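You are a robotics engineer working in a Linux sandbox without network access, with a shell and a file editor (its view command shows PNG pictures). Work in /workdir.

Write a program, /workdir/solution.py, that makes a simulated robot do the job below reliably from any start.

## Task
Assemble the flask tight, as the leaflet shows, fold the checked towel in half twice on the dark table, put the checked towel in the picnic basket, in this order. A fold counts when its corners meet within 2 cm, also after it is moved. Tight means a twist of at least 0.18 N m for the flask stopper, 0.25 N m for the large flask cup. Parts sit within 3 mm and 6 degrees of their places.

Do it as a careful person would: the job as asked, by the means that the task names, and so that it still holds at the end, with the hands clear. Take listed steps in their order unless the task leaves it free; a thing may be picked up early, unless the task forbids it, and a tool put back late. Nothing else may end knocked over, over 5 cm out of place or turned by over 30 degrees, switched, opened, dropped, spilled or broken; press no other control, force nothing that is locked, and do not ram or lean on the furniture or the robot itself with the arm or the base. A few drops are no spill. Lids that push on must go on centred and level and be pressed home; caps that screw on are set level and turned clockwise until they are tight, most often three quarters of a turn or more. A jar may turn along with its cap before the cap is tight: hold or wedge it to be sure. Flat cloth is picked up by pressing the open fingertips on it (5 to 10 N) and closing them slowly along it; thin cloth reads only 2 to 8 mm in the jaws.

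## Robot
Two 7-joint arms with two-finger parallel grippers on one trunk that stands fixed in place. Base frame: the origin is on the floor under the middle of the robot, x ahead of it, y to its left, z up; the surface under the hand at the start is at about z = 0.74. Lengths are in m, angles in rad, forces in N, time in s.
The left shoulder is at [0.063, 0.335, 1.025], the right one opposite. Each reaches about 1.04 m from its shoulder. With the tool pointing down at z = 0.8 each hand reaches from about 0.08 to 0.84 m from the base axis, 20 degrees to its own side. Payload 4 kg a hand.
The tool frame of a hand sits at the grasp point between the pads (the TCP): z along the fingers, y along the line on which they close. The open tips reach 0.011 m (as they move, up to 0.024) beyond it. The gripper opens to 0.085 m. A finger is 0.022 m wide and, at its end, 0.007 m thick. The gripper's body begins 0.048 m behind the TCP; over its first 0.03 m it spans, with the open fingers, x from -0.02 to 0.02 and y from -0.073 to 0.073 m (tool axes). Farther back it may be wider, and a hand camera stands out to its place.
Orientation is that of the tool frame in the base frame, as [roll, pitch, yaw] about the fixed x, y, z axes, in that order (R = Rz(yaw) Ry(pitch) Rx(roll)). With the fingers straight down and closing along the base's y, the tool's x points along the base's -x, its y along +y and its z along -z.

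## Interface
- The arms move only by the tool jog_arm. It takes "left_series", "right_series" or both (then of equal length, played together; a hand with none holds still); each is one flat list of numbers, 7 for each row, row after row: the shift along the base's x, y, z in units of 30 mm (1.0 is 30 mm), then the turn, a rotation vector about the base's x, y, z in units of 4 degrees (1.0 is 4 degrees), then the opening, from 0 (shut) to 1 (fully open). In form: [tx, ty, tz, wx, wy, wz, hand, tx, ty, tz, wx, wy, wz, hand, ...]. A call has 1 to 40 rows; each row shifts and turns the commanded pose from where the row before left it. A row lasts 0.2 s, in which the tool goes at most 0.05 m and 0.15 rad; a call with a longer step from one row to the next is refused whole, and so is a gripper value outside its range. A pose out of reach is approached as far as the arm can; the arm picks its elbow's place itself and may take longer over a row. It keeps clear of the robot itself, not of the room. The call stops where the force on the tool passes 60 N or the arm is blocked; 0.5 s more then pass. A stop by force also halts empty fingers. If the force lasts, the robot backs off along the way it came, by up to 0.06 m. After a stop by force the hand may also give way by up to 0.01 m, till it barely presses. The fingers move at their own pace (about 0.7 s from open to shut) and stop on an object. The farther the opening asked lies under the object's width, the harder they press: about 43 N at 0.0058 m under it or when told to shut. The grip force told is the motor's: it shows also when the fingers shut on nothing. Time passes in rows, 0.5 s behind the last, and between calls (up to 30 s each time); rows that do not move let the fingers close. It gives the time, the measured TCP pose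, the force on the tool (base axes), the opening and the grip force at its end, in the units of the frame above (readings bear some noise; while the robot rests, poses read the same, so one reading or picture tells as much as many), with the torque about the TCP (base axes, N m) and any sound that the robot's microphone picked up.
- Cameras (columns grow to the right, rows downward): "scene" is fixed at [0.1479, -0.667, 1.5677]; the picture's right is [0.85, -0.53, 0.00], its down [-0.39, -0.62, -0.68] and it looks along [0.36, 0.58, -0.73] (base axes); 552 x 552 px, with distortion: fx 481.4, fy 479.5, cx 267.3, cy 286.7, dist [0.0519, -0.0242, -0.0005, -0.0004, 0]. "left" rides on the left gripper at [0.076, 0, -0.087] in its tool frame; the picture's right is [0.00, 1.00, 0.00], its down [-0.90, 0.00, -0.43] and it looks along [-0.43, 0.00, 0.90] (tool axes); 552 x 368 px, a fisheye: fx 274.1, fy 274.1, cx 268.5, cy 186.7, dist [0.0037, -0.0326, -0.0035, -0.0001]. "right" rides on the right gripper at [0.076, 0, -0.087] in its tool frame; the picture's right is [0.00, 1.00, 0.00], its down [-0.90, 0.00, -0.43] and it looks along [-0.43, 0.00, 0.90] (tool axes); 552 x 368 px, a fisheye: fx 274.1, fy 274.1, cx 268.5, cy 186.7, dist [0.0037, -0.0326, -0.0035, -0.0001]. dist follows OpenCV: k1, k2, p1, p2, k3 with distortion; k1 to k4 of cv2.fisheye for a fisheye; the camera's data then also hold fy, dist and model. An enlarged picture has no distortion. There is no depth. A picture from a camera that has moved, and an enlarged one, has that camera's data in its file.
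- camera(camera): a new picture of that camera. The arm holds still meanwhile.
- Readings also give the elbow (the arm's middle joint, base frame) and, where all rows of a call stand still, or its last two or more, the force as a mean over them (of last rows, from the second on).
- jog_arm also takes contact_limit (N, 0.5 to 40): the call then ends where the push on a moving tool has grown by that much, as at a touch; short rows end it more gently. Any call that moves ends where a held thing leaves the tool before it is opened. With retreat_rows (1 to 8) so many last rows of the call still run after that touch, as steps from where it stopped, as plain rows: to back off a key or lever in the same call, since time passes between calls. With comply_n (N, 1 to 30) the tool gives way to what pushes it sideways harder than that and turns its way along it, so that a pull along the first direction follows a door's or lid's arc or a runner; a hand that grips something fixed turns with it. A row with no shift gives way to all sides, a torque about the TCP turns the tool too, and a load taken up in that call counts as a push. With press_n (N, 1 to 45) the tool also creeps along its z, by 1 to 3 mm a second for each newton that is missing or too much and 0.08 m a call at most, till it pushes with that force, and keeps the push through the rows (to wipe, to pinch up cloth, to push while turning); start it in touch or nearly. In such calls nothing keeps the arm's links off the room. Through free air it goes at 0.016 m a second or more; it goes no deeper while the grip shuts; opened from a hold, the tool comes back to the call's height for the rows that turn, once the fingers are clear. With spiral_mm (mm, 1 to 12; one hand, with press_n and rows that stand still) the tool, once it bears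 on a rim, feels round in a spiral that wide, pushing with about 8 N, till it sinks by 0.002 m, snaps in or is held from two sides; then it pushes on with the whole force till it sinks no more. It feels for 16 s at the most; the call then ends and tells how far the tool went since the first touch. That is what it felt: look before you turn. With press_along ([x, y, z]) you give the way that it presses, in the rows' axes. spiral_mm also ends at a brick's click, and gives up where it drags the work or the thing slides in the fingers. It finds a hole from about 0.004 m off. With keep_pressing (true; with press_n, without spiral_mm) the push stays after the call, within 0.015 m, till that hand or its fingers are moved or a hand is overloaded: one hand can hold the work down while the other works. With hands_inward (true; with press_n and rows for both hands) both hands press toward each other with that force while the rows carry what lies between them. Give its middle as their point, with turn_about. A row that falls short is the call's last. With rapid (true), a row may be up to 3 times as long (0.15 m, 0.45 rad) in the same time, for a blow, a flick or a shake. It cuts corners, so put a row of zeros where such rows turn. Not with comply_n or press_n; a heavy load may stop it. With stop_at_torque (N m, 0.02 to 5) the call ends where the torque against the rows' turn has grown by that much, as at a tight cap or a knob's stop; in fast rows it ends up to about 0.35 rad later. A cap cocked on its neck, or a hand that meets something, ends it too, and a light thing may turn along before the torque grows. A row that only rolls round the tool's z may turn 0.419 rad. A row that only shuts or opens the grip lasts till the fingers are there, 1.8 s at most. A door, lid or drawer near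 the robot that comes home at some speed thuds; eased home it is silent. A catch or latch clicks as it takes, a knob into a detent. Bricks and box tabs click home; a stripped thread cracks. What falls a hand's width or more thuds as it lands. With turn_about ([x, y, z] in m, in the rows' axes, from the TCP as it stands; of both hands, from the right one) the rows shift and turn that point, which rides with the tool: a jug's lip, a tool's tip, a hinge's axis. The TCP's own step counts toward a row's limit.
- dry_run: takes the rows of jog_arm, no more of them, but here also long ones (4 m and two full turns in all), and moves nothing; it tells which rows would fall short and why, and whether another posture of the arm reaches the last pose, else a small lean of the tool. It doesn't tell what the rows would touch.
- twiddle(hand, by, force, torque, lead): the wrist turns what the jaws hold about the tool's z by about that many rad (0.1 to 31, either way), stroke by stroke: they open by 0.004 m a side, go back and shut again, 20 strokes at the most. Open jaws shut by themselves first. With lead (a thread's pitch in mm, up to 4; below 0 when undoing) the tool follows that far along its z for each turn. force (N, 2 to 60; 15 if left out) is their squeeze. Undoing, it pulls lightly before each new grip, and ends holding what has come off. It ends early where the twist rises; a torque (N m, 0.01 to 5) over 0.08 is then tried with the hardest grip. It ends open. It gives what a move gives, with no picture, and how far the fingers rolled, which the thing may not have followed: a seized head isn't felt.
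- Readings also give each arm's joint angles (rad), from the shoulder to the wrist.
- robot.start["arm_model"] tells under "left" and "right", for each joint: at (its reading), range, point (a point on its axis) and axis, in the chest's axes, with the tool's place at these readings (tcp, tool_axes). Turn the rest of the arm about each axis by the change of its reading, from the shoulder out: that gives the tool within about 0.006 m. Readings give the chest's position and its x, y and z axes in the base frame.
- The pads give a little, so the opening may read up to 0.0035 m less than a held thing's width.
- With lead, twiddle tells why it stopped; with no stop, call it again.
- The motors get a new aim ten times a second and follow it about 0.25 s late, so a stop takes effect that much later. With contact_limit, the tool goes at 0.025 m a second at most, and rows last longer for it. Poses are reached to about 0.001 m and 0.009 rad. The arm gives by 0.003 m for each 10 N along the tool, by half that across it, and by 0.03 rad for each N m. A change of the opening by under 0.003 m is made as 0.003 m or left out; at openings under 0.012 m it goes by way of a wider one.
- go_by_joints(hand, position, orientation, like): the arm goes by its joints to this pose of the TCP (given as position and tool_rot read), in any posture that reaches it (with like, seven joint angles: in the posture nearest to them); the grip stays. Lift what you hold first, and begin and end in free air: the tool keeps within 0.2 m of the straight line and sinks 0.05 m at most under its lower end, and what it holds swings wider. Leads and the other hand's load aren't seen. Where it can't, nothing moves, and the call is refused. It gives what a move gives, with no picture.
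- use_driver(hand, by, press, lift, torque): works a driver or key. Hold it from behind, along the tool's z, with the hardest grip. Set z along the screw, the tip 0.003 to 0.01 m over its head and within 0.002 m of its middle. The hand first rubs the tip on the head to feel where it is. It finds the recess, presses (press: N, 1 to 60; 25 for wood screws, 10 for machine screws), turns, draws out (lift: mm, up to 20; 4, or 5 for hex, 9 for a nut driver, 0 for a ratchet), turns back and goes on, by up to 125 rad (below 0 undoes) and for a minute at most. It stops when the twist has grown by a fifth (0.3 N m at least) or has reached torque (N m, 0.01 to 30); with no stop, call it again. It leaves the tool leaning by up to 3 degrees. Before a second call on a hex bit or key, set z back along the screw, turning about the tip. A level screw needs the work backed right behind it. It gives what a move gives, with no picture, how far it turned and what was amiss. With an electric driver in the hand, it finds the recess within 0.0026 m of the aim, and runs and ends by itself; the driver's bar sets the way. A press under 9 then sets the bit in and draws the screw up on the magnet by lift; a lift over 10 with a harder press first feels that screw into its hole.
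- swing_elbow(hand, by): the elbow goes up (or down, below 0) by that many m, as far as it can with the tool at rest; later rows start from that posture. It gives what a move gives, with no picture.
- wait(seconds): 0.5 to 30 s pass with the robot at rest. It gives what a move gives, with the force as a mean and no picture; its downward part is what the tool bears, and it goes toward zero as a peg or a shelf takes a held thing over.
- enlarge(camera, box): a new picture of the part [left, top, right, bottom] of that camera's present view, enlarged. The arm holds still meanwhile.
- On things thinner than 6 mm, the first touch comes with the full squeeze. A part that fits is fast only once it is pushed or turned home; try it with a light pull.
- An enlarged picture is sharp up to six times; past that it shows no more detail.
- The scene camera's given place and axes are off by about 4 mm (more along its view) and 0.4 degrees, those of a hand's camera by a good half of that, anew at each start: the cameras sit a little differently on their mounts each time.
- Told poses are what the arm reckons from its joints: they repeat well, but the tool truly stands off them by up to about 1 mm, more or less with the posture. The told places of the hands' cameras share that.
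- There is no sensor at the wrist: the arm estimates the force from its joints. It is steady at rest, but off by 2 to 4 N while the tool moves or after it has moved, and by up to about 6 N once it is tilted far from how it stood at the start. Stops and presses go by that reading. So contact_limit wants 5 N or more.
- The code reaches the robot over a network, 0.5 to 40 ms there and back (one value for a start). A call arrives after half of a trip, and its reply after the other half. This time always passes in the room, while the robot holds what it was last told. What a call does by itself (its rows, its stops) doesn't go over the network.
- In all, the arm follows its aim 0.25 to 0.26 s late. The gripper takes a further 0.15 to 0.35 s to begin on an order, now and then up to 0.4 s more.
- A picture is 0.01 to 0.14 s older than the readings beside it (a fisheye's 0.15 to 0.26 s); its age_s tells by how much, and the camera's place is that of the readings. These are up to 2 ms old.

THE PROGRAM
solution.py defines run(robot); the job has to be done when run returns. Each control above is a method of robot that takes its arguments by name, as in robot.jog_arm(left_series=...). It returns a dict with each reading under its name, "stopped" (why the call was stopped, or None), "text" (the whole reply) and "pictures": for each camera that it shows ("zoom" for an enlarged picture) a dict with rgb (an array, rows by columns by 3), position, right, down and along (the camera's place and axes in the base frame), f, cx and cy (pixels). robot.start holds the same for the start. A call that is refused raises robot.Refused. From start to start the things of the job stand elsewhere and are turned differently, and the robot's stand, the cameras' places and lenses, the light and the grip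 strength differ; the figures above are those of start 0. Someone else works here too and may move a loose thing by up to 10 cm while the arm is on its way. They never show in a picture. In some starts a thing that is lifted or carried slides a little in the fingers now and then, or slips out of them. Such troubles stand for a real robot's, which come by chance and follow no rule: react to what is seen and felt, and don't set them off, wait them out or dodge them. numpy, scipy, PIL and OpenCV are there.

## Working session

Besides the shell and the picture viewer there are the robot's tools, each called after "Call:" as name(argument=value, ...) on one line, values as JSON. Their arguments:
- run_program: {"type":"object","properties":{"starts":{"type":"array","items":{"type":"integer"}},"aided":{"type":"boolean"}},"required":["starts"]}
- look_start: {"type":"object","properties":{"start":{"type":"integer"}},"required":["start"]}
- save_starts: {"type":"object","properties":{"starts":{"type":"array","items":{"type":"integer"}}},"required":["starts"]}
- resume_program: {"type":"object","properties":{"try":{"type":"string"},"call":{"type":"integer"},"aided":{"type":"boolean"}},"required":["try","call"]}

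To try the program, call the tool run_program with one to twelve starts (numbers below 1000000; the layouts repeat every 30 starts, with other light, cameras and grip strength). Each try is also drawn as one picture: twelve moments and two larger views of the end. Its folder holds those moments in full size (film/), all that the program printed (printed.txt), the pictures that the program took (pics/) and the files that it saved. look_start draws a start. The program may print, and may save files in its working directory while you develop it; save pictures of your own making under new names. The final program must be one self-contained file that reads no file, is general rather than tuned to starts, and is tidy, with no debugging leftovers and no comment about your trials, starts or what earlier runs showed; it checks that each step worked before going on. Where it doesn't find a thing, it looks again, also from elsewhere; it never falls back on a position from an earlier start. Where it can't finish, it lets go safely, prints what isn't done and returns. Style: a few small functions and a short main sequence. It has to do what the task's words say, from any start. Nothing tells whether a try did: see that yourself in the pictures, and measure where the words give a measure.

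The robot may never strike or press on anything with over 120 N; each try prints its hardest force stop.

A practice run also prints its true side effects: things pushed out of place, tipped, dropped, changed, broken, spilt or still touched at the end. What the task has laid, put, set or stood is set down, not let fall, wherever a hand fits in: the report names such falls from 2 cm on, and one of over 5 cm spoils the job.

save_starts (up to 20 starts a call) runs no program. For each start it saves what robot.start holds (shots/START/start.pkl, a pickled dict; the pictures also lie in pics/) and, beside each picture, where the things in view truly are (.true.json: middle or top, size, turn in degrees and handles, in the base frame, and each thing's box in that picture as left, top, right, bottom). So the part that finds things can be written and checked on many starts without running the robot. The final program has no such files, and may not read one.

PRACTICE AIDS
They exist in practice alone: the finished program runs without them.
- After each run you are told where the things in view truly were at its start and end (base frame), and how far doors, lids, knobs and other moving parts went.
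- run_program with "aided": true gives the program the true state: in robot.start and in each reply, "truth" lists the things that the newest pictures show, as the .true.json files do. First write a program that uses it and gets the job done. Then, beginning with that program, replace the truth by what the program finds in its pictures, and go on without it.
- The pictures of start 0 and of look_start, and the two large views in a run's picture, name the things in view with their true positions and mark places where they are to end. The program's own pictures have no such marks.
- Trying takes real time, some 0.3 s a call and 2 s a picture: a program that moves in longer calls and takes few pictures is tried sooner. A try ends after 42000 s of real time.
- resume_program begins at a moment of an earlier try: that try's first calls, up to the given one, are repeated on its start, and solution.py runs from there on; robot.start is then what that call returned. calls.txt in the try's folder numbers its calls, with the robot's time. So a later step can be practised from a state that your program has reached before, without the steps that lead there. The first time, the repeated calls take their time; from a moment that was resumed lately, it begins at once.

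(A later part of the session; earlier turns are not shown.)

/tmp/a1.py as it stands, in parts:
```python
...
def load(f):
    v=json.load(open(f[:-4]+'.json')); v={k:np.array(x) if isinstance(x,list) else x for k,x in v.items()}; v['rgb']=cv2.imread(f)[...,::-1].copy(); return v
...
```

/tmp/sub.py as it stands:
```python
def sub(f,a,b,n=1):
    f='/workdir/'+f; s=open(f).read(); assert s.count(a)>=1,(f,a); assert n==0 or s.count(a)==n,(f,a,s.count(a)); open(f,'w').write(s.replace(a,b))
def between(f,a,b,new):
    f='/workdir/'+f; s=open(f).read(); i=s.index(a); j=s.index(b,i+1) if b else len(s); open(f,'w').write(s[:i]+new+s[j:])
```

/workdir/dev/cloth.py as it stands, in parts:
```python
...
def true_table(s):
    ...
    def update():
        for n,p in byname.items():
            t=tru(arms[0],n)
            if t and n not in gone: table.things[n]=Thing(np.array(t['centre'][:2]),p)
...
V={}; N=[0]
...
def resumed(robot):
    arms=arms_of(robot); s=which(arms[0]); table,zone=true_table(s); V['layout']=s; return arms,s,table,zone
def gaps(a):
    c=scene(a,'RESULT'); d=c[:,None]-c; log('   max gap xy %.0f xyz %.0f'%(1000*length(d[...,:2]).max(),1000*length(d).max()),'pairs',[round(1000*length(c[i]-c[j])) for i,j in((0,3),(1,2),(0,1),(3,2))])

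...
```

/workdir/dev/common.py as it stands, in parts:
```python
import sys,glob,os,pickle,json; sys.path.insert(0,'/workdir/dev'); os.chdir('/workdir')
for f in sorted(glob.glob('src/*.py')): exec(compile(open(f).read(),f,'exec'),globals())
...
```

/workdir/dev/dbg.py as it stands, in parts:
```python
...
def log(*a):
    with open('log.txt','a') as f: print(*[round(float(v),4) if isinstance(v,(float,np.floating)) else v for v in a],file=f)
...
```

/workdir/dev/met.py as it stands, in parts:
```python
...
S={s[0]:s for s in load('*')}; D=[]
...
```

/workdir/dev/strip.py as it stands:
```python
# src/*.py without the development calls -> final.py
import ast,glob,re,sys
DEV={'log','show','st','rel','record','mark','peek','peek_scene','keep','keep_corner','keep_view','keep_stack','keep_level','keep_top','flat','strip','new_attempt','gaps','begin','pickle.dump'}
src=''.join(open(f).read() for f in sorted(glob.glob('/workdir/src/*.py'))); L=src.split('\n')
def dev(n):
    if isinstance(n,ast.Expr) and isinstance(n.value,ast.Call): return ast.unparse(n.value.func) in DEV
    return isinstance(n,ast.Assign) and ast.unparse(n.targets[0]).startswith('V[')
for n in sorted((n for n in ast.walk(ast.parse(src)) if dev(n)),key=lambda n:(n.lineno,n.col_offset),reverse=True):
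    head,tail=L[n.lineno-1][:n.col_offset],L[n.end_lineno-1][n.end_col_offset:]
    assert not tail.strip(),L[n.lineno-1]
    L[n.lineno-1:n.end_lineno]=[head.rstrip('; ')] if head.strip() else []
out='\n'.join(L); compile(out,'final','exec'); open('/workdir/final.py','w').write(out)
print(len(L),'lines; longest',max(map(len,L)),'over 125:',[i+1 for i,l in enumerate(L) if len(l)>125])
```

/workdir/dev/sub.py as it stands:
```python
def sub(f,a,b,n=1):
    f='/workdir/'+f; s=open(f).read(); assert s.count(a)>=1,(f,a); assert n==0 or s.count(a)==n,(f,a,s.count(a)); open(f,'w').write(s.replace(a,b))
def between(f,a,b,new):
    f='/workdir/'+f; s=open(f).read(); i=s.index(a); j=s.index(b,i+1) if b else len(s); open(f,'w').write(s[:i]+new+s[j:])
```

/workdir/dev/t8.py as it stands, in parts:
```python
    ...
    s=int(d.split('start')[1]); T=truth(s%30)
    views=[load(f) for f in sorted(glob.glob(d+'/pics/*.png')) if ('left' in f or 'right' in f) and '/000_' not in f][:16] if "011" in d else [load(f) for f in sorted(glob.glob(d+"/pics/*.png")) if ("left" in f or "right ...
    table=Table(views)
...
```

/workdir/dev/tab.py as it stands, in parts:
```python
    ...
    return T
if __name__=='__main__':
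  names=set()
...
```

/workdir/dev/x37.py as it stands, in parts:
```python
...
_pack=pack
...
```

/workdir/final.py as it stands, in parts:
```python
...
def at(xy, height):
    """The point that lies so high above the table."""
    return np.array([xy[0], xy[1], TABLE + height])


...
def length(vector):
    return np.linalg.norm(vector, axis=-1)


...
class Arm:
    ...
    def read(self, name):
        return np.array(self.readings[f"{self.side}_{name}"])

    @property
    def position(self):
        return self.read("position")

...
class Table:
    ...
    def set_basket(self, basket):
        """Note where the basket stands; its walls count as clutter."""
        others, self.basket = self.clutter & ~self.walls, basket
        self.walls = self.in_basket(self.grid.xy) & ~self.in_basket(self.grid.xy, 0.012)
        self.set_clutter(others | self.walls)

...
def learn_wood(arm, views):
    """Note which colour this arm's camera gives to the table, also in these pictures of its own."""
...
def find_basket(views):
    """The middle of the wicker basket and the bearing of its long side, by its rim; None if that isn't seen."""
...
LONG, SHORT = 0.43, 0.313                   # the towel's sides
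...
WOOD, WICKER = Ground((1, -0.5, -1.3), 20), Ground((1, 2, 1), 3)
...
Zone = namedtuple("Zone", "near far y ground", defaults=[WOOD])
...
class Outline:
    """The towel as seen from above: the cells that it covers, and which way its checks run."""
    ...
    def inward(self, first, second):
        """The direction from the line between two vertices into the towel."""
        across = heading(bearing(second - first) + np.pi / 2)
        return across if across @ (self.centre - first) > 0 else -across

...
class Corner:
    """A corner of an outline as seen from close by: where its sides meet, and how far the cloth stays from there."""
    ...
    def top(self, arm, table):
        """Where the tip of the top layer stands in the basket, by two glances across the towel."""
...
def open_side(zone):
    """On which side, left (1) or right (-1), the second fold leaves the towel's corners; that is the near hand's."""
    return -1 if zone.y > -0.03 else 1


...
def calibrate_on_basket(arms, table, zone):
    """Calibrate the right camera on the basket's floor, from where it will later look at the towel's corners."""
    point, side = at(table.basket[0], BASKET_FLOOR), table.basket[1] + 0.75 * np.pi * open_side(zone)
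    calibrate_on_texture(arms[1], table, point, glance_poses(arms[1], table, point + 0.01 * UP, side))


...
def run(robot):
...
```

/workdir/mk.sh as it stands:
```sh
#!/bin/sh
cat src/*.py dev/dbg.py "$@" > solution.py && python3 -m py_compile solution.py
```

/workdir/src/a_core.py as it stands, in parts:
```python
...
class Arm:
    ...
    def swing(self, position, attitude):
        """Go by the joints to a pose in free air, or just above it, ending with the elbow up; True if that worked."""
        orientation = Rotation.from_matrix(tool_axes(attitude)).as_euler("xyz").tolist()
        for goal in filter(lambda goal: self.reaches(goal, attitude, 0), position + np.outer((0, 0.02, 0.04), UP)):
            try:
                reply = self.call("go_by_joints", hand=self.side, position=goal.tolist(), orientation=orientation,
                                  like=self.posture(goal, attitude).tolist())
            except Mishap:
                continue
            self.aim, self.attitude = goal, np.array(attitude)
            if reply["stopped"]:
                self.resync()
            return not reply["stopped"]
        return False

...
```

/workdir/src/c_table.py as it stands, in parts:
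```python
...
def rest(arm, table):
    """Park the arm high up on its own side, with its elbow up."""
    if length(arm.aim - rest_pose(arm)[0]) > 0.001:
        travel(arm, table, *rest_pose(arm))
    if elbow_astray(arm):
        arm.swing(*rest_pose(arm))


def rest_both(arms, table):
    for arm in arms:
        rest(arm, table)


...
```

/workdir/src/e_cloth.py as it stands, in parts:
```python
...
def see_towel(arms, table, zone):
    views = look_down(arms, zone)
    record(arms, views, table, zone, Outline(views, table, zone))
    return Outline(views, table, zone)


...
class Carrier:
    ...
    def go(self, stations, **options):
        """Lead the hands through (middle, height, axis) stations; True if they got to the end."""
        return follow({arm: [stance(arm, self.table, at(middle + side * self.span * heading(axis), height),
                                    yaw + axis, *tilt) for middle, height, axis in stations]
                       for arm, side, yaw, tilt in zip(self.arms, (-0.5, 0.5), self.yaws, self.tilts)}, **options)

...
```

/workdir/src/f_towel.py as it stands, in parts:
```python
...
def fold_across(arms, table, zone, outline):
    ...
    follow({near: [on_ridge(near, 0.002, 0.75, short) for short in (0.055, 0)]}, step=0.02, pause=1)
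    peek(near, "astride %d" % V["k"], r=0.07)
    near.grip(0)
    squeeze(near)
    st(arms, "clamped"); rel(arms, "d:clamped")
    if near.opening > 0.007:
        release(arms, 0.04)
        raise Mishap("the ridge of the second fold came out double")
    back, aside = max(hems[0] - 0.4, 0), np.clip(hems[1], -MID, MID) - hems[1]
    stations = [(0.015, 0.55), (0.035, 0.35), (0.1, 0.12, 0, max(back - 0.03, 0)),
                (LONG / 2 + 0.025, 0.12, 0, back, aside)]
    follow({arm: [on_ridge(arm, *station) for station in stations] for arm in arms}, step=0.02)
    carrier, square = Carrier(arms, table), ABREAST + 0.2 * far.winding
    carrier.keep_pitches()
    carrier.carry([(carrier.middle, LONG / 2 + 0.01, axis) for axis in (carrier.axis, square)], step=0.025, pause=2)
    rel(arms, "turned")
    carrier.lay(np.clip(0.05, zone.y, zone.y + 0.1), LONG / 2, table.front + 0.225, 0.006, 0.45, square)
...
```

Call:
run_program(starts=[231,220], aided=true)

```text
start 231: the program ran to its end; ended at 103 s after 44 calls; force stops 0; side effects: none; picture: runs/095_start231/film.png
truly, at the start (base frame, m): tea flask middle [0.706, -0.241, 0.821], turned 68.0 degrees; cork sleeve middle [0.659, -0.045, 0.77], turned 108.0 degrees; grip band middle [0.606, -0.37, 0.749], turned 127.0 degrees; shoulder ring middle [0.545, -0.215, 0.745], turned -152.0 degrees; leaf infuser middle [0.581, 0.064, 0.765], turned -137.0 degrees; stopper seal middle [0.597, -0.137, 0.746], turned -46.0 degrees; small flask cup middle [0.422, 0.036, 0.764], turned -177.0 degrees; flask stopper middle [0.462, -0.341, 0.751], turned 5.0 degrees; large flask cup middle [0.491, -0.037, 0.771], turned 13.0 degrees; checked towel middle [0.465, -0.547, 0.763], its own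 corners [[0.482, -0.486, 0.741], [0.564, -0.601, 0.792], [0.47, -0.572, 0.803], [0.427, -0.438, 0.741]], 25% lying open; dark table top [0.58, 0.01, 0.74], turned -90.0 degrees; picnic basket top [0.528, -0.856, 0.745], turned -90.0 degrees; red airlock middle [0.63, 0.143, 0.778], turned -90.0 degrees; blue airlock middle [0.63, 0.205, 0.778], turned -90.0 degrees; airlock bell middle [0.51, 0.2, 0.755], turned -90.0 degrees; drying block middle [0.63, 0.205, 0.753], turned -90.0 degrees
truly, at the end (base frame, m): tea flask middle [0.706, -0.241, 0.821], turned 68.0 degrees; cork sleeve middle [0.659, -0.045, 0.77], turned 108.0 degrees; grip band middle [0.606, -0.37, 0.749], turned 127.0 degrees; shoulder ring middle [0.545, -0.215, 0.745], turned -152.0 degrees; leaf infuser middle [0.581, 0.064, 0.765], turned -137.0 degrees; stopper seal middle [0.597, -0.137, 0.746], turned -46.0 degrees; small flask cup middle [0.422, 0.036, 0.764], turned -177.0 degrees; flask stopper middle [0.462, -0.341, 0.751], turned 5.0 degrees; large flask cup middle [0.574, -0.048, 0.771], turned 11.0 degrees; checked towel middle [0.465, -0.547, 0.763], its own corners [[0.482, -0.486, 0.741], [0.564, -0.601, 0.792], [0.47, -0.572, 0.803], [0.427, -0.438, 0.741]], 25% lying open; dark table top [0.58, 0.01, 0.74], turned -90.0 degrees; picnic basket top [0.528, -0.856, 0.745], turned -90.0 degrees; red airlock middle [0.63, 0.143, 0.778], turned -90.0 degrees; blue airlock middle [0.63, 0.205, 0.778], turned -90.0 degrees; airlock bell middle [0.51, 0.2, 0.755], turned -90.0 degrees; drying block middle [0.63, 0.205, 0.753], turned -90.0 degrees

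start 220: the program ran to its end; ended at 99 s after 40 calls; force stops 0; side effects: none; picture: runs/095_start220/film.png
truly, at the start (base frame, m): tea flask middle [0.381, 0.576, 0.821], turned -138.0 degrees; cork sleeve middle [0.571, 0.578, 0.77], turned -44.0 degrees; grip band middle [0.655, 0.423, 0.749], turned 121.0 degrees; shoulder ring middle [0.45, 0.469, 0.745], turned -96.0 degrees; leaf infuser middle [0.7, 0.544, 0.765], turned -175.0 degrees; stopper seal middle [0.468, 0.6, 0.746], turned 11.0 degrees; small flask cup middle [0.573, 0.494, 0.764], turned 87.0 degrees; flask stopper middle [0.57, 0.21, 0.751], turned 7.0 degrees; large flask cup middle [0.375, 0.381, 0.771], turned 101.0 degrees; checked towel middle [0.473, 0.101, 0.763], its own corners [[0.474, 0.151, 0.741], [0.536, 0.076, 0.778], [0.483, 0.091, 0.795], [0.385, 0.195, 0.741]], 24% lying open; dark table top [0.58, 0.61, 0.74], turned -90.0 degrees; picnic basket top [0.609, -0.241, 0.745], turned -87.0 degrees; flask leaflet middle [0.704, 0.102, 0.883], turned -92.0 degrees
truly, at the end (base frame, m): tea flask middle [0.381, 0.576, 0.821], turned -138.0 degrees; cork sleeve middle [0.571, 0.578, 0.77], turned -44.0 degrees; grip band middle [0.655, 0.423, 0.749], turned 121.0 degrees; shoulder ring middle [0.45, 0.469, 0.745], turned -96.0 degrees; leaf infuser middle [0.7, 0.544, 0.765], turned -175.0 degrees; stopper seal middle [0.468, 0.6, 0.746], turned 11.0 degrees; small flask cup middle [0.573, 0.494, 0.764], turned 87.0 degrees; flask stopper middle [0.57, 0.21, 0.752], turned 7.0 degrees; large flask cup middle [0.375, 0.381, 0.771], turned 101.0 degrees; checked towel middle [0.467, 0.099, 0.749], its own corners [[0.536, 0.085, 0.751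], [0.374, 0.102, 0.751], [0.296, -0.024, 0.748], [0.346, 0.122, 0.741]], 29% lying open; dark table top [0.58, 0.61, 0.74], turned -90.0 degrees; picnic basket top [0.609, -0.241, 0.745], turned -87.0 degrees; flask leaflet middle [0.704, 0.102, 0.883], turned -92.0 degrees; picnic basket middle [0.609, -0.241, 0.767], turned -87.0 degrees
```

```bash
cd /workdir; for f in runs/095*/log.txt; do echo $f; cat $f | tr -d "'" | cut -c1-420; done
```

```text
runs/095_start220/log.txt
MID 9
     [run, fold_across, approach, follow] True gap 0.241 23.2
     [run, fold_across, pinch, follow] True gap 0.237 24.3
     [fold_across, pinch, grip, go] True gap 0.237 25.6
     [<module>, run, fold_across, follow] True gap 0.205 27.3
     [<module>, run, fold_across, follow] True gap 0.227 28.8
     [<module>, run, fold_across, follow] True gap 0.206 30.6
     [<module>, run, fold_across, follow] True gap 0.160 32.3
     [run, fold_across, grip, go] True gap 0.160 37.9
     [fold_across, squeeze, grip, go] True gap 0.160 39.1
     [fold_across, squeeze, grip, go] True gap 0.160 40.2
     [<module>, run, fold_across, follow] True gap 0.109 43.7
     [fold_across, carry, go, follow] True gap 0.161 46.8
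     [lay, carry, go, follow] True gap 0.161 49.9
     [lay, carry, go, follow] True gap 0.160 52.6
     [lay, carry, go, follow] True gap 0.152 54.8
     [fold_across, release, lift, follow] True gap 0.152 55.9
     [run, fold_across, release, follow] True gap 0.185 57.2
MID 0.08
     [run, fold_across, approach, follow] True gap 0.242 62.7
     [run, fold_across, pinch, follow] True gap 0.238 63.9
     [fold_across, pinch, grip, go] True gap 0.238 66.7
     [<module>, run, fold_across, follow] True gap 0.205 68.4
     [<module>, run, fold_across, follow] True gap 0.227 70.0
     [<module>, run, fold_across, follow] True gap 0.205 70.9
     [<module>, run, fold_across, follow] True gap 0.160 72.6
     [run, fold_across, grip, go] True gap 0.160 78.2
     [fold_across, squeeze, grip, go] True gap 0.160 79.7
     [fold_across, squeeze, grip, go] True gap 0.160 81.3
     [<module>, run, fold_across, follow] True gap 0.135 85.1
     [fold_across, carry, go, follow] True gap 0.158 88.2
     [lay, carry, go, follow] True gap 0.159 91.3
     [lay, carry, go, follow] True gap 0.159 93.8
     [lay, carry, go, follow] True gap 0.150 96.0
     [fold_across, release, lift, follow] True gap 0.150 97.2
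     [run, fold_across, release, follow] True gap 0.181 98.6
runs/095_start231/log.txt
MID 9
     [run, fold_across, approach, follow] True gap 0.269 21.3
     [run, fold_across, pinch, follow] True gap 0.271 22.2
     [fold_across, pinch, grip, go] True gap 0.270 23.7
     [<module>, run, fold_across, follow] True gap 0.206 25.4
     [<module>, run, fold_across, follow] True gap 0.228 27.1
     [<module>, run, fold_across, follow] True gap 0.205 28.0
     [<module>, run, fold_across, follow] True gap 0.160 29.8
     [run, fold_across, grip, go] True gap 0.160 31.1
   !! 34.2 [left hand out of reach, approached as far as the arm can: row 13 (row 13: the arm would meet the other arm; short by 0.01 m and 0.]
     [<module>, run, fold_across, follow] False gap 0.105 34.2
   !! 34.9 [left hand out of reach, approached as far as the arm can: row 1 (row 1: the arm would meet the other arm; short by 0.02 m and 0.0 ]
     [fold_across, carry, go, follow] False gap 0.106 34.9
MISHAP the towel did not follow both hands
     [shed, release, lift, follow] True gap 0.106 36.2
   !! 37.0 [left hand out of reach, approached as far as the arm can: row 1 (row 1: the arm would meet the other arm; short by 0.014 m and 0.0]
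     [run, shed, release, follow] False gap 0.105 37.0
     [run, shed, make_way, go] True gap 0.126 38.4
     [run, shed, make_way, go] True gap 0.142 39.2
     [run, shed, make_way, go] True gap 0.170 39.9
     [shed, trail, rest, travel] True gap 0.734 45.8
     [run, shed, trail, follow] True gap 0.438 56.3
     [trail, release, lift, follow] True gap 0.439 57.6
     [shed, trail, release, follow] True gap 0.428 58.9
     [shed, trail, rest, travel] True gap 0.708 64.1
MID 0.08
     [run, fold_across, approach, follow] True gap 0.265 69.4
     [run, fold_across, pinch, follow] True gap 0.267 71.1
     [fold_across, pinch, grip, go] True gap 0.267 72.4
     [<module>, run, fold_across, follow] True gap 0.208 74.1
     [<module>, run, fold_across, follow] True gap 0.228 75.6
     [<module>, run, fold_across, follow] True gap 0.207 76.6
     [<module>, run, fold_across, follow] True gap 0.161 78.3
     [run, fold_across, grip, go] True gap 0.161 80.2
     [fold_across, squeeze, grip, go] True gap 0.161 81.7
     [fold_across, squeeze, grip, go] True gap 0.161 83.0
     [<module>, run, fold_across, follow] True gap 0.122 86.9
     [fold_across, carry, go, follow] True gap 0.162 90.0
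     [lay, carry, go, follow] True gap 0.163 93.2
     [lay, carry, go, follow] True gap 0.162 95.8
     [lay, carry, go, follow] True gap 0.157 98.6
     [fold_across, release, lift, follow] True gap 0.157 101.7
     [run, fold_across, release, follow] True gap 0.191 103.0
```

```bash
cd /workdir && python3 - <<'EOF'
import sys; sys.path.insert(0,'/workdir/dev')
from sub import *
sub('src/f_towel.py','-MID, MID','-0.06, 0.06')
import re
L=[l.split() for l in open('runs/093_start209/calls.txt') if l[0].isdigit()]
t0=0; out=[]
for l in L:
    n,t,c=int(l[0]),float(l[1]),l[3]
    s={'jog_arm':'%.0f'%(t-t0),'camera':'C','enlarge':'E','go_by_joints':'G','twiddle':'T'}.get(c,c)
    out.append((n,t,s)); t0=t
print(''.join(('\n[%d %d] '%(n,t) if n%80==0 else '')+(s if len(s)==1 else '(%s)'%s) for n,t,s in out[880:]))
EOF
ls runs/093_start209/pics | wc -l; ls runs/093_start209/pics | tail -4; ls runs/093_start209/film
```

```text
42553225CC3CCGG62(11)21432332124CC2CCGG52611423322124CC2CCGG42(10)111112413332124CC2C
[960 2115] CGG42411423322124CC2CCGG42(10)2211413331124CC2CCGG4E3E4E4E55113CC2CCGG6E5E62(14)213123
[1040 2297] 31124CC2CCG4E4E52(10)21222331224CC2CCGG4E3E4E4E54113CC2CCGG4E5E6271123331124CC3CCGG
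[1120 2460] 31(10)11612162132111G4G25C2CG23CC2CCGG52(10)11111111(10)1161432422124CC2CCGG42(10)2143232122
[1200 2651] 4CC2CCGG52811322321124CC2CCGG52(10)1211323321124CC2CCGG5261111423114711623CC3CCGG42
[1280 2826] 921322332224CC2CCGG32(11)21263321122CC2CC62(10)2142691127CC2CCGG62411323332124CC2CCGG6
[1360 3012] 2711423322124CC2CCGG2251241241224125124112CC2CC52921312332124CC2CCG4E3E3E3E13CC2
[1440 3168] CCGG4E4E5271123331224CC2CCGG3141122132433222125CC2CCGG3G4E3E3E4E4G26C2C2C2C24G52
[1520 3335] 15C2CG23CC2CCGG32(10)221121552225CC2CCG42921443321222CC2CCG52(11)1111323321124CC2CCGG4
[1600 3517] 2(10)21423331124CC2CCGG52(12)21322321224CC2CCGG4E3E4E5414E54113CC2CCGG7E42711413331124
[1680 3698] CC2CCG4E3E3E4E14CC2CCGG4E5E5251123231124CC3CCG4141122222433222125CC3CCGG3G4E3E3E
[1760 3856] 4E4G25C2C2C1C25G5216C3CG23CC2CCGG3G325117116G23CC2CCGG42(11)1111332333124CC2CCGG526
[1840 4035] 11342331124CC2CCGG52(11)1111342322124CC3CCGG326236131551225CC2CCG42411322321224CC2C
[1920 4210] CG4E3E4E3E14CC2CCGG6E4E5251123231125CC2CCGG4141222232433222225CC2CCGG3G4E3E3E4E5
[2000 4373] G25C2C2C1C25G5225C3CG23CC2CCGG3G329116116G23CC2CCGG32(11)2111222331122CC2CC32(10)21342
[2080 4553] 213G6117G23CC2CCGG52611322321124CC2CCGG62(10)111131561127CC2CCGG2241241241225124125
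[2160 4744] 122CC2CCG5251141561225CC2CCG3242341241224124124122CC3CCG5241141661125CC2CCGG82(15)2
[2240 4938] 242562173111G24C2CG23CC2CCGG52(10)21322332124CC2CCG82(11)1111425821781116G13CC2CCGG329
[2320 5165] 131131561125CC2CCG32(10)121131571125CC2CCG32(10)2131571225CC2CCG325121131571125CC2CCG8
[2400 5366] 24111141111(10)111142561227CC2CCGG3261131571125CC4CCGG62(10)1211322332124CC2CCGG326113
[2480 5563] 1562126CC2CCG42(10)2111611423331124CC2CCGG4E4E42(11)1111312321124CC2CCGG22412412412241
[2560 5742] 25124122CC2CC4E3E3E3E25114CC2CCGG6E6E32(11)2123331124CC2CCG3191122132433222125CC2CC
[2640 5902] GG3G32(10)117116G22C3CG23CC2CCGG32921114166112121
1166
997_left.json
997_left.png
998_right.json
998_right.png
00_0s.png
01_93s.png
02_261s.png
03_586s.png
04_1001s.png
05_1542s.png
06_2119s.png
07_3209s.png
08_3746s.png
09_4376s.png
10_5379s.png
11_6011s.png
```

View /workdir/runs/093_start209/film.png

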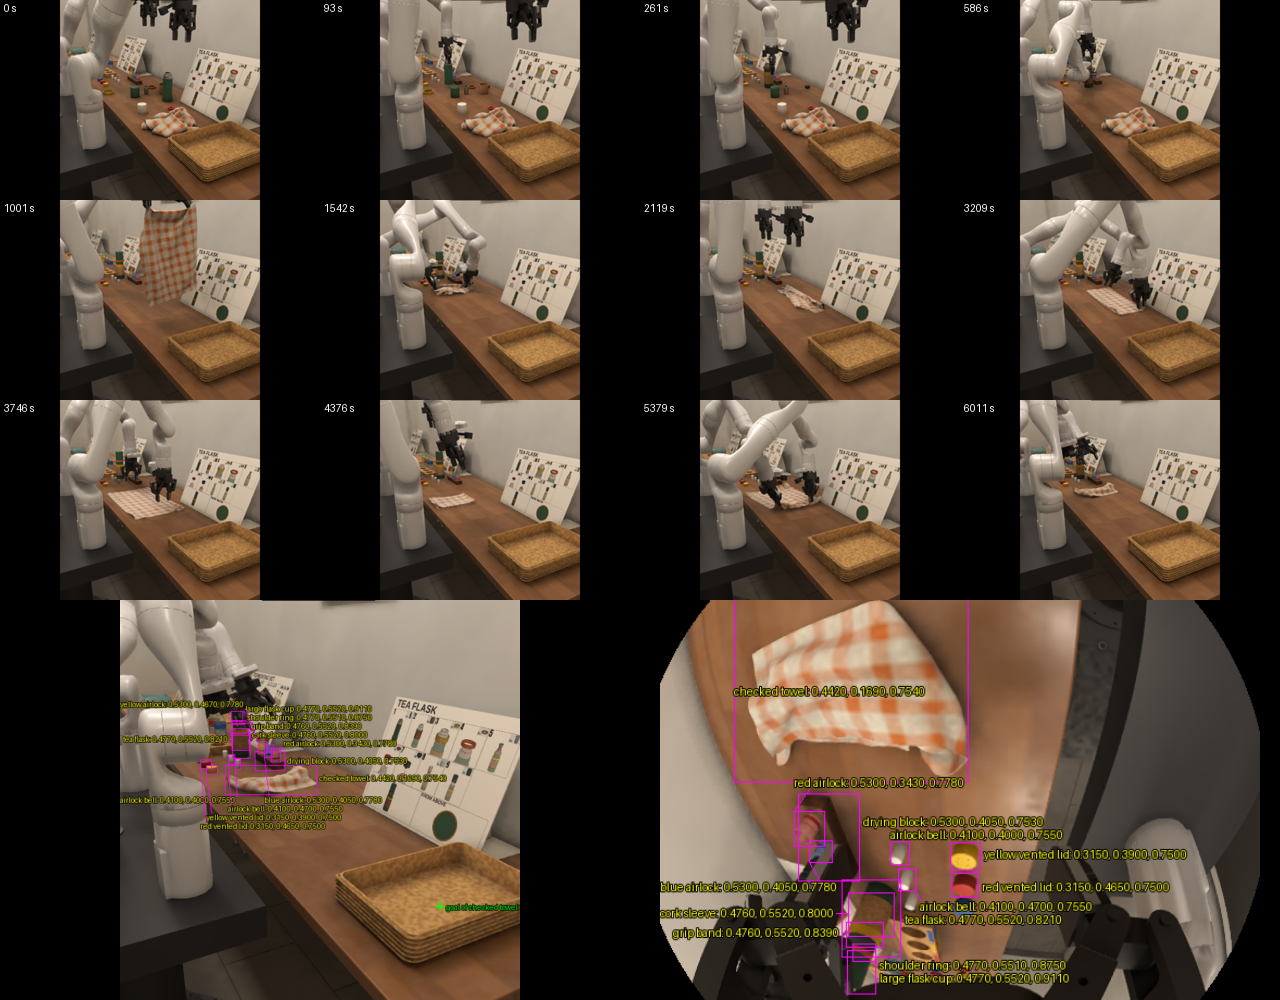

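```bash
cd /workdir && python3 dev/strip.py && cat > /tmp/a5.py <<'EOF'
import sys,re; sys.path.insert(0,'/tmp'); from a1 import *
exec(open('/workdir/dev/layouts.py').read())
from final import *
exec(re.search(r'def true_table.*?return t,zone\n',open('/workdir/dev/cloth.py').read(),re.S).group(0))
NOM=np.array([[0,1,0],[-0.9026,0,-0.4305],[-0.4305,0,0.9026]])
class R(M):
    clock=0
    def nxt(s):
        v=load(s.q.pop(0)); ax=np.array([v[k] for k in('right','down','along')]).T@NOM
        return dict(v,position=v['position']-ax@s.lens_error,wood=s.wood)
    def picture(s): return s.nxt()
    def close_up(s,*a): return s.nxt()
S.travel=lambda *a,**k:None
def one(run,truth=None):
    s=int(run.split('start')[-1]); t,z=true_table(s%30); a=R('right'); a.lens_error=np.zeros(3)
    fs=sorted(glob.glob(run+'/pics/*.png'),key=lambda f:int(f.split('/')[-1].split('_')[0])); fs=[f for f in fs if 'scene' not in f][4:]
    code=''.join(f.split('_')[-1][0] for f in fs); sv=[m.start() for m in re.finditer('(lr){12}',code)]
    vs=S.learn_wood(a,[load(f) for f in fs[sv[1]+1:sv[1]+24:2]]); t.set_basket(S.find_basket(vs))
    k=code.index('l',sv[1]+24); a.q=fs[k-5:k]
    try: S.calibrate_on_basket((None,a),t,z)
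    except Mishap as m: print('cal',m)
    for m in re.finditer('(?<=r)rrzzzzzz',code):
        a.q=fs[m.start():m.end()]; views=[a.nxt(),a.nxt()]; t.set_basket(S.find_basket(views)); x,y=t.basket[0]
        o=Outline(views,t,Zone(x-0.16,x+0.185,y,WICKER)); end,side=1,-open_side(z)
        if s==211: side=-1
        st=Corner(a,t,o,end,side); top=st.top(a,t)-at(st.tip,0.006); tips=np.array([Corner(a,t,o,*w).tip for w in((-end,side),(end,-side))])
        d,w=((tips-st.tip)*st.inward).sum(1); lv=np.hypot(1.6*(d-0.211),abs(w-SHORT/2)+0.004)
        print(s,'depth %.1f width %.1f level %.1f miss %.1f'%(1000*d,1000*w,1000*lv,1000*st.miss),'top',np.round(1000*top,1),'%.1f'%(1000*length(top)),end=' ')
        if m.end()==len(code) and truth:
            c=np.array(truth); print('TRUE %.1f'%(1000*length(c[:,None]-c).max()),np.round(1000*np.c_[(c[:,:2]-st.tip)@st.inward.T,c[:,2]-0.746]).astype(int).tolist(),end='')
        print()
T={229:[[0.639,-0.34,0.75],[0.641,-0.354,0.755],[0.634,-0.344,0.746],[0.625,-0.341,0.751]],210:[[0.666,-0.324,0.75],[0.663,-0.326,0.746],[0.667,-0.327,0.747],[0.668,-0.326,0.749]],211:[[0.611,-0.752,0.757],[0.607,-0.759,0.749],[0.612,-0.754,0.749],[0.612,-0.749,0.757]],232:[[0.709,-0.393,0.746],[0.71,-0.402,0.747],[0.704,-0.396,0.746],[0.702,-0.39,0.757]],214:[[0.594,-0.323,0.746],[0.59,-0.322,0.755],[0.598,-0.326,0.757],[0.597,-0.329,0.754]],217:[[0.654,-0.292,0.751],[0.653,-0.285,0.748],[0.643,-0.284,0.748],[0.649,-0.288,0.746]],219:[[0.682,-0.352,0.747],[0.683,-0.364,0.749],[0.682,-0.356,0.746],[0.676,-0.35,0.754]],224:[[0.602,-0.295,0.763],[0.604,-0.295,0.746],[0.609,-0.296,0.747],[0.608,-0.299,0.756]],236:[[0.553,-0.465,0.746],[0.553,-0.451,0.749],[0.55,-0.447,0.754],[0.547,-0.456,0.746]],231:None}
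if __name__=='__main__':
    for s,c in T.items(): one('/workdir/runs/093_start%d'%s,c)
EOF
time python3 /tmp/a5.py
```

```text
2235 lines; longest 125 over 125: []
229 depth 218.3 width 153.3 level 13.8 miss 1.7 top [-4.4 -6.5 13.2] 15.3 TRUE 21.0 [[-1, 0, 4], [-2, 14, 9], [4, 3, 0], [13, 0, 5]]
210 depth 217.0 width 157.2 level 10.6 miss 1.8 top [-3.3 -1.2  6.1] 7.0 TRUE 5.8 [[1, 1, 4], [4, 4, 0], [0, 4, 1], [-1, 3, 3]]
cal the camera's sightings disagree
211 depth 215.7 width 161.8 level 11.9 miss 4.7 top [-1.8  4.4 13.3] 14.1 TRUE 13.7 [[2, 5, 11], [7, -2, 3], [1, 3, 3], [1, 7, 11]]
232 depth 220.6 width 155.1 level 16.2 miss 2.2 top [-8.9  0.6 11.8] 14.8 TRUE 17.5 [[2, 2, 0], [0, 10, 1], [7, 5, 0], [10, -1, 11]]
214 depth 217.5 width 156.8 level 11.3 miss 4.3 top [-0.6 -4.3 11.5] 12.3 TRUE 12.1 [[4, 1, 0], [8, -1, 9], [1, 4, 11], [2, 7, 8]]
217 depth 218.7 width 161.0 level 15.0 miss 2.8 top [-4.1 -6.1  9.6] 12.1 TRUE 13.9 [[1, 10, 5], [1, 3, 2], [11, 2, 2], [6, 6, 0]]
219 depth 220.7 width 130.5 level 33.7 miss 9.4 top [-14.1  -1.3   9.1] 16.9 
219 depth 218.5 width 152.2 level 14.6 miss 3.7 top [-8.2  0.   9. ] 12.1 TRUE 16.4 [[2, 1, 1], [-1, 13, 3], [1, 5, 0], [8, 0, 8]]
224 depth 216.7 width 155.4 level 10.4 miss 4.8 top [-12.1  -1.7  20.4] 23.8 
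224 depth 217.5 width 154.0 level 12.3 miss 6.7 top [-11.8  -1.2  18.7] 22.1 
224 depth 218.2 width 155.7 level 12.5 miss 3.3 top [-10.9  -3.2  23.5] 26.1 
224 depth 217.1 width 157.4 level 10.9 miss 2.5 top [-7.5 -3.1 17.9] 19.7 TRUE 17.5 [[8, 2, 17], [6, 2, 0], [1, 3, 1], [2, 6, 10]]
236 depth 219.6 width 162.3 level 16.9 miss 4.0 top [-4.3  0.8  8.3] 9.4 TRUE 19.9 [[-1, 16, 0], [1, 2, 3], [4, -2, 8], [6, 7, 0]]
231 depth 218.9 width 168.8 level 20.6 miss 11.7 top [-1.5 13.3  3. ] 13.7 
real	0m35.614s
user	0m35.069s
sys	0m0.753s
```

```bash
cd /workdir && grep -n "def corner_gap" -A14 src/e_cloth.py; sed -n '/^def folded_well/,/^def drift/p' src/f_towel.py; grep -h -B1 -A6 "depth" runs/091*/log.txt | cut -c1-200 | head -40
```

```text
272:def corner_gap(arm, table, outline, end, side):
273-    """How far apart the folded towel's corners may lie at most, by their stack and the sides that run to it."""
274-    stack = Corner(arm, table, outline, end, side)
275-    top = stack.top(arm, table) - at(stack.tip, BASKET_FLOOR + 0.001) if table.in_basket(stack.tip) else 0 * UP
276-    keep_stack(arm, stack, top)
277-    tips = np.array([Corner(arm, table, outline, *which).tip for which in ((-end, side), (end, -side))])
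278-    depth, width = ((tips - stack.tip) * stack.inward).sum(1)
279-    gap = max(np.hypot(1.6 * (depth - 0.211), abs(width - SHORT / 2) + 0.004), 2.2 * stack.miss)
280-    log("   GAP %.1f level %.1f L %.1f W %.1f miss %.1f height %.1f" % tuple(1000 * np.array([max(gap, length(top)), gap, depth, width, stack.miss, top[2]])))
281-    return np.inf if shows_flap(arm, table, tips.mean(0), stack.inward) else max(gap, length(top))
282-
283-
284-# ---------------------------------------------------------------- handling cloth
285-
286-BITE = 0.05                                 # how much cloth a pinch gathers
def folded_well(arm, table, outline, end, side):
    """Whether the corners meet in the given corner of the outline; as time goes by, less margin is asked for."""
    limit = 0.0195 + 0.003 * arm.clock / PATIENCE
    return fits(outline, (LONG / 2, SHORT / 2), 0.018) and corner_gap(arm, table, outline, end, side) < limit


def fold_twice(arms, table, zone, dice):
    """Spread the towel out and fold it in half both ways; returns its outline then."""
    fold_lengthwise(arms, table, zone, spread_out(arms, table, zone, dice))
    outline = see_towel(arms, table, zone); gaps(arms[0])
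    if not fits(outline, (SHORT / 2, LONG), (0.011, 0.022)):
        raise Mishap("the first fold came out askew")
    fold_across(arms, table, zone, outline)
    outline = see_towel(arms, table, zone); gaps(arms[0])
    rest(arms[0], table)
    if not folded_well(arms[1], table, outline, -1, open_side(zone)):
        pinch_near(arms, table, outline, outline.corner(-1, open_side(zone))[0])
        raise Mishap("the corners of the second fold don't meet")
    return outline


def drift(before, after, wood, xy, most):
```

```bash
cd /workdir && python3 - <<'EOF'
import glob,re,numpy as np
R=[]
for f in sorted(glob.glob('runs/*/log.txt')):
    last=None
    for l in open(f):
        m=re.search(r'max gap xy (\d+) xyz (\d+) pairs \[(.*)\]',l)
        if m: last=int(m[1]),int(m[2]),max(map(int,m[3].split(',')))
        m=re.search(r'GAP ([\d.]+) level ([\d.]+) L ([\d.]+) W ([\d.]+) miss ([\d.]+) height ([-\d.]+)',l)
        if m and last: R.append((int(f[5:8]),*map(float,m.groups()),*last)); last=None
R=np.array(R); lv=np.maximum(np.hypot(1.6*(R[:,3]-211),abs(R[:,4]-156.5)+4),2.2*R[:,5]); R[:,2]=lv
np.set_printoptions(precision=1,suppress=True,linewidth=200,threshold=9999)
print(len(R))
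for name,k in(('table',R[:,6]==0),('basket',R[:,6]!=0)):
    Q=R[k]; Q=Q[np.argsort(Q[:,2])]; print(name,len(Q)); print('; '.join('%.1f(%d,%d,%.0f%s)->%d/%d'%(q[2],q[3],q[4],q[5],',h%d'%q[6] if q[6] else '',q[7],q[8]) for q in Q if q[2]<24))
EOF
```

```text
126
table 28
9.7(216,157,3)->8/11; 10.1(216,156,2)->11/17; 11.8(217,157,5)->6/6; 11.8(217,158,2)->6/6; 12.7(216,161,5)->12/17; 12.9(218,156,1)->9/18; 13.2(218,158,3)->14/15; 13.2(218,158,3)->11/15; 13.4(217,161,5)->10/11; 13.6(218,157,2)->17/17; 13.6(218,159,5)->20/20; 13.9(216,163,5)->27/32; 14.2(218,159,4)->8/11; 15.7(219,159,3)->8/8; 16.4(219,161,5)->8/13; 16.4(217,165,6)->13/13; 16.4(220,159,4)->9/10; 16.5(219,157,8)->8/19; 16.9(220,161,1)->12/12; 17.2(218,165,3)->8/8; 17.7(220,162,3)->11/14; 18.9(219,165,4)->19/20; 20.7(222,162,8)->27/38; 22.5(223,162,7)->36/37
basket 98
8.0(215,155,1,h-14)->8/11; 8.1(215,157,3,h3)->7/21; 8.4(214,157,4,h11)->8/18; 8.7(215,158,2,h17)->5/15; 8.9(215,157,1,h14)->12/15; 8.9(215,157,3,h16)->6/11; 8.9(215,158,3,h8)->9/9; 9.1(215,157,2,h11)->11/27; 9.7(216,156,3,h29)->11/11; 10.5(216,156,1,h18)->21/21; 10.5(216,155,1,h15)->6/19; 10.6(215,159,2,h12)->11/25; 10.7(216,158,1,h25)->14/24; 10.9(217,156,2,h20)->13/18; 10.9(217,156,4,h5)->11/17; 11.0(215,160,2,h13)->6/22; 11.2(216,158,2,h13)->8/9; 11.3(217,155,4,h8)->16/17; 11.4(215,161,3,h18)->10/11; 11.4(217,156,3,h13)->5/11; 11.5(216,153,4,h36)->9/9; 11.5(217,156,1,h12)->9/9; 11.6(217,155,3,h29)->9/16; 11.7(217,155,5,h21)->13/25; 11.7(217,156,2,h10)->15/16; 11.8(217,157,3,h13)->7/9; 11.8(216,161,3,h11)->9/12; 12.1(217,157,4,h13)->7/14; 12.3(218,155,5,h11)->6/14; 12.4(216,152,3,h6)->5/12; 12.5(217,154,4,h11)->11/21; 12.5(217,156,6,h30)->13/13; 12.6(217,153,5,h14)->6/15; 12.8(218,156,4,h18)->12/12; 13.1(218,158,3,h10)->8/8; 13.1(218,154,1,h14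)->8/9; 13.3(217,161,5,h11)->5/14; 13.3(218,155,1,h17)->13/21; 13.4(213,165,4,h8)->11/13; 13.4(218,156,6,h8)->14/18; 13.5(218,158,3,h13)->7/8; 13.6(218,154,1,h17)->7/19; 13.7(218,152,3,h15)->19/25; 13.7(218,158,2,h14)->6/11; 13.8(218,159,4,h13)->10/11; 14.1(219,155,4,h21)->19/22; 14.1(216,163,5,h14)->14/18; 14.2(217,161,4,h12)->11/12; 14.3(213,154,6,h24)->35/35; 14.4(219,154,5,h7)->18/18; 14.4(217,163,4,h8)->11/12; 14.5(216,163,4,h21)->32/33; 14.9(219,155,3,h2)->8/18; 14.9(219,155,1,h8)->11/11; 14.9(217,150,1,h4)->8/20; 15.0(219,153,3,h24)->11/21; 15.0(219,155,5,h33)->11/12; 15.1(220,156,1,h10)->7/13; 15.3(219,160,3,h5)->11/12; 15.7(219,160,4,h8)->10/12; 15.8(218,163,4,h7)->17/18; 16.1(219,160,5,h14)->10/10; 16.2(219,152,1,h-1)->11/21; 16.2(219,162,6,h15)->14/14; 16.2(220,156,4,h11)->16/19; 16.3(219,152,2,h11)->5/6; 16.3(219,161,5,h20)->10/22; 16.3(220,153,6,h13)->8/12; 16.4(220,160,4,h6)->10/10; 16.5(220,160,5,h16)->11/11; 16.5(218,163,6,h6)->16/16; 16.6(216,166,3,h12)->21/24; 16.9(220,153,4,h7)->23/23; 17.0(220,160,3,h6)->7/7; 17.0(220,161,4,h13)->10/10; 17.6(219,164,4,h8)->17/18; 17.8(218,164,8,h9)->12/12; 17.9(219,163,6,h7)->12/12; 18.2(220,162,4,h8)->95/95; 18.4(219,164,6,h4)->13/13; 18.6(221,159,4,h8)->9/10; 19.1(222,154,9,h21)->15/18; 19.2(222,158,6,h12)->10/10; 19.3(220,147,2,h12)->11/11; 19.6(220,165,5,h6)->17/18; 20.0(222,159,6,h13)->14/15; 20.8(219,167,9,h7)->18/18; 21.4(222,164,4,h5)->106/106; 23.5(219,159,11,h5)->22/22; 24.0(219,170,11,h8)->18/25; 24.0(224,158,11,h32)->19/23
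```

```bash
cd /workdir && cat > dev/x39.py <<'EOF'

def run(robot):
    arms,s,table,zone=resumed(robot); V.update(k=0,table=table); table.front+=0.002
    rest_both(arms,table)
    for a in arms:
        a.go([0.42,0.1,1.12],pause=3); learn_wood(a,[a.picture()]); rest(a,table)
    outline=see_towel(arms,table,zone); gaps(arms[0]); rest(arms[0],table)
    try: _pack(arms,table,zone,outline); log('OK')
    except Mishap as m: log('MISHAP',m)
    gaps(arms[0])
EOF
./mk.sh dev/layouts.py dev/cloth.py dev/x37.py dev/x39.py; sed -n '/^def push_out/,/^def fetch/p' src/f_towel.py | grep -n "peek\|log\|gaps\|rel("
```

```text
23:        rel(arms, "pushed %.0f" % (1000 * (hems[0] - table.front)))
43:    peek(arm, "under", at((table.front, y), 0), 0.06)
50:    st([arm], "clamped"); peek(arm, "clamped", r=0.06)
73:    rel([arm], "lifted")
78:    rel([arm], "in basket")
114:    log("    inside", inside); gaps(left)
```

Call:
resume_program(try="093_start209", call=671, aided=true)

```text
start 209: the program ran to its end; ended at 1479 s after 79 calls; force stops 0; side effects: none; picture: runs/096_start209/film.png
truly, at the start (base frame, m): tea flask middle [0.539, -0.053, 0.821], turned -166.0 degrees; cork sleeve middle [0.582, 0.069, 0.77], turned -106.0 degrees; grip band middle [0.282, 0.222, 0.749], turned 81.0 degrees; shoulder ring middle [0.572, 0.21, 0.745], turned -8.0 degrees; leaf infuser middle [0.48, 0.101, 0.765], turned 62.0 degrees; stopper seal middle [0.489, -0.178, 0.746], turned 41.0 degrees; small flask cup middle [0.339, -0.15, 0.764], turned 10.0 degrees; flask stopper middle [0.653, 0.144, 0.751], turned -77.0 degrees; large flask cup middle [0.403, 0.09, 0.771], turned 106.0 degrees; checked towel middle [0.39, -0.349, 0.763],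 its own corners [[0.41, -0.282, 0.741], [0.461, -0.457, 0.741], [0.375, -0.369, 0.815], [0.358, -0.236, 0.741]], 26% lying open; dark table top [0.48, 0.21, 0.74], turned -90.0 degrees; picnic basket top [0.426, -0.602, 0.745], turned -90.0 degrees; flask leaflet middle [0.664, -0.315, 0.883], turned -90.0 degrees; picnic basket middle [0.426, -0.602, 0.767], turned -90.0 degrees
truly, at the end (base frame, m): tea flask middle [0.477, 0.552, 0.821], turned -164.0 degrees; cork sleeve middle [0.476, 0.552, 0.8], turned -62.0 degrees; grip band middle [0.476, 0.552, 0.839], turned 164.0 degrees; shoulder ring middle [0.477, 0.551, 0.875], turned -19.0 degrees; large flask cup middle [0.477, 0.552, 0.911], turned -59.0 degrees; checked towel middle [0.428, -0.594, 0.749], its own corners [[0.54, -0.531, 0.746], [0.527, -0.53, 0.751], [0.528, -0.528, 0.776], [0.527, -0.531, 0.746]], 26% lying open; dark table top [0.48, 0.21, 0.74], turned -90.0 degrees; picnic basket top [0.426, -0.602, 0.745], turned -90.0 degrees; picnic basket middle [0.426, -0.602, 0.767], turned -90.0 degrees; yellow airlock middle [0.53, 0.467, 0.778], turned -90.0 degrees; airlock bell middle [0.41, 0.47, 0.755], turned -90.0 degrees; blue airlock middle [0.53, 0.405, 0.778], turned -90.0 degrees; airlock bell middle [0.41, 0.54, 0.755], turned -90.0 degrees; airlock bell middle [0.41, 0.4, 0.755], turned -90.0 degrees; red airlock middle [0.53, 0.343, 0.778], turned -90.0 degrees; red vented lid middle [0.315, 0.465, 0.75], turned -90.0 degrees
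```

```bash
cd /workdir; cat runs/096*/log.txt | cut -c1-300
```

```text
elbow reset left [-0.244  0.237 -0.871  1.588  0.187  1.401 -0.646]
elbow reset right [-0.253  0.244 -0.887  1.587  0.19   1.401 -0.653]
SIGHT 0 size [217. 157.] area 0.242 miss [4, 5, 4, 12] t 1375.6 real 2615 [[244,-41,1],[258,-53,11],[251,-53,22],[251,-53,1]] open 0.26 
RESULT t 1375.6 real 2616 [[244,-41,1],[258,-53,11],[251,-53,22],[251,-53,1]] open 0.26 
   max gap xy 18 xyz 25 pairs [14, 13, 21, 21]
    drift 0.9946 -13 1
   pushed 14 t 1395.5 real 2638 [[231,-39,1],[245,-51,11],[238,-51,23],[238,-51,1]] open 0.25 
    drift 0.9941 -28 2
   pushed -14 t 1397.4 real 2647 [[203,-36,-2],[215,-48,11],[209,-49,22],[210,-49,-2]] open 0.25 
    drift 0.993 -11 1
   pushed -25 t 1399.0 real 2655 [[199,-36,-14],[204,-48,5],[197,-50,15],[204,-49,-10]] open 0.24 
    clamped r 4.3/24
   lifted t 1424.4 real 2711 [[303,-29,291],[317,-45,309],[352,-32,311],[307,-42,292]] open 0.07 
basket [array([ 0.423, -0.607]), np.float64(-9.769962616701378e-15)] 0.1306
   in basket t 1437.4 real 2776 [[510,-552,28],[506,-530,46],[463,-544,47],[507,-539,34]] open 0.23 
elbow reset right [-1.288  0.908 -1.709  1.279  0.953  1.857 -0.129]
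basket [array([ 0.429, -0.601]), np.float64(-9.769962616701378e-15)] 0.1852
SIGHT 1 size [230. 163.] area 0.264 miss [10, 5, 7, 5] t 1452.4 real 2797 [[540,-531,6],[527,-530,11],[528,-528,36],[527,-531,6]] open 0.26 
    inside 1.0
RESULT t 1452.4 real 2798 [[540,-531,6],[527,-530,11],[528,-528,36],[527,-531,6]] open 0.26 
   max gap xy 13 xyz 32 pairs [13, 25, 14, 30]
    fits [0.0152 0.0064] 1.0561 skew -0.0588
    corner 1 r miss 2.5 true z, off (array([ 6., 11., 36.,  6.]), array([ 3., 13., 12., 13.]))
    TOP est [-11.   -0.8  28.3] true [-11.7  -0.1  30. ]
    corner 2 r miss 0.9 true z, off (array([], dtype=float64), array([], dtype=float64))
    corner 3 r miss 5.7 true z, off (array([], dtype=float64), array([], dtype=float64))
   GAP 30.4 level 10.4 L 216.2 W 154.4 miss 2.5 height 28.3
    flap 0.032
MISHAP the towel does not lie well folded in the basket
RESULT t 1478.7 real 2819 [[540,-531,6],[527,-530,11],[528,-528,36],[527,-531,6]] open 0.26 
   max gap xy 13 xyz 32 pairs [13, 25, 14, 30]
```

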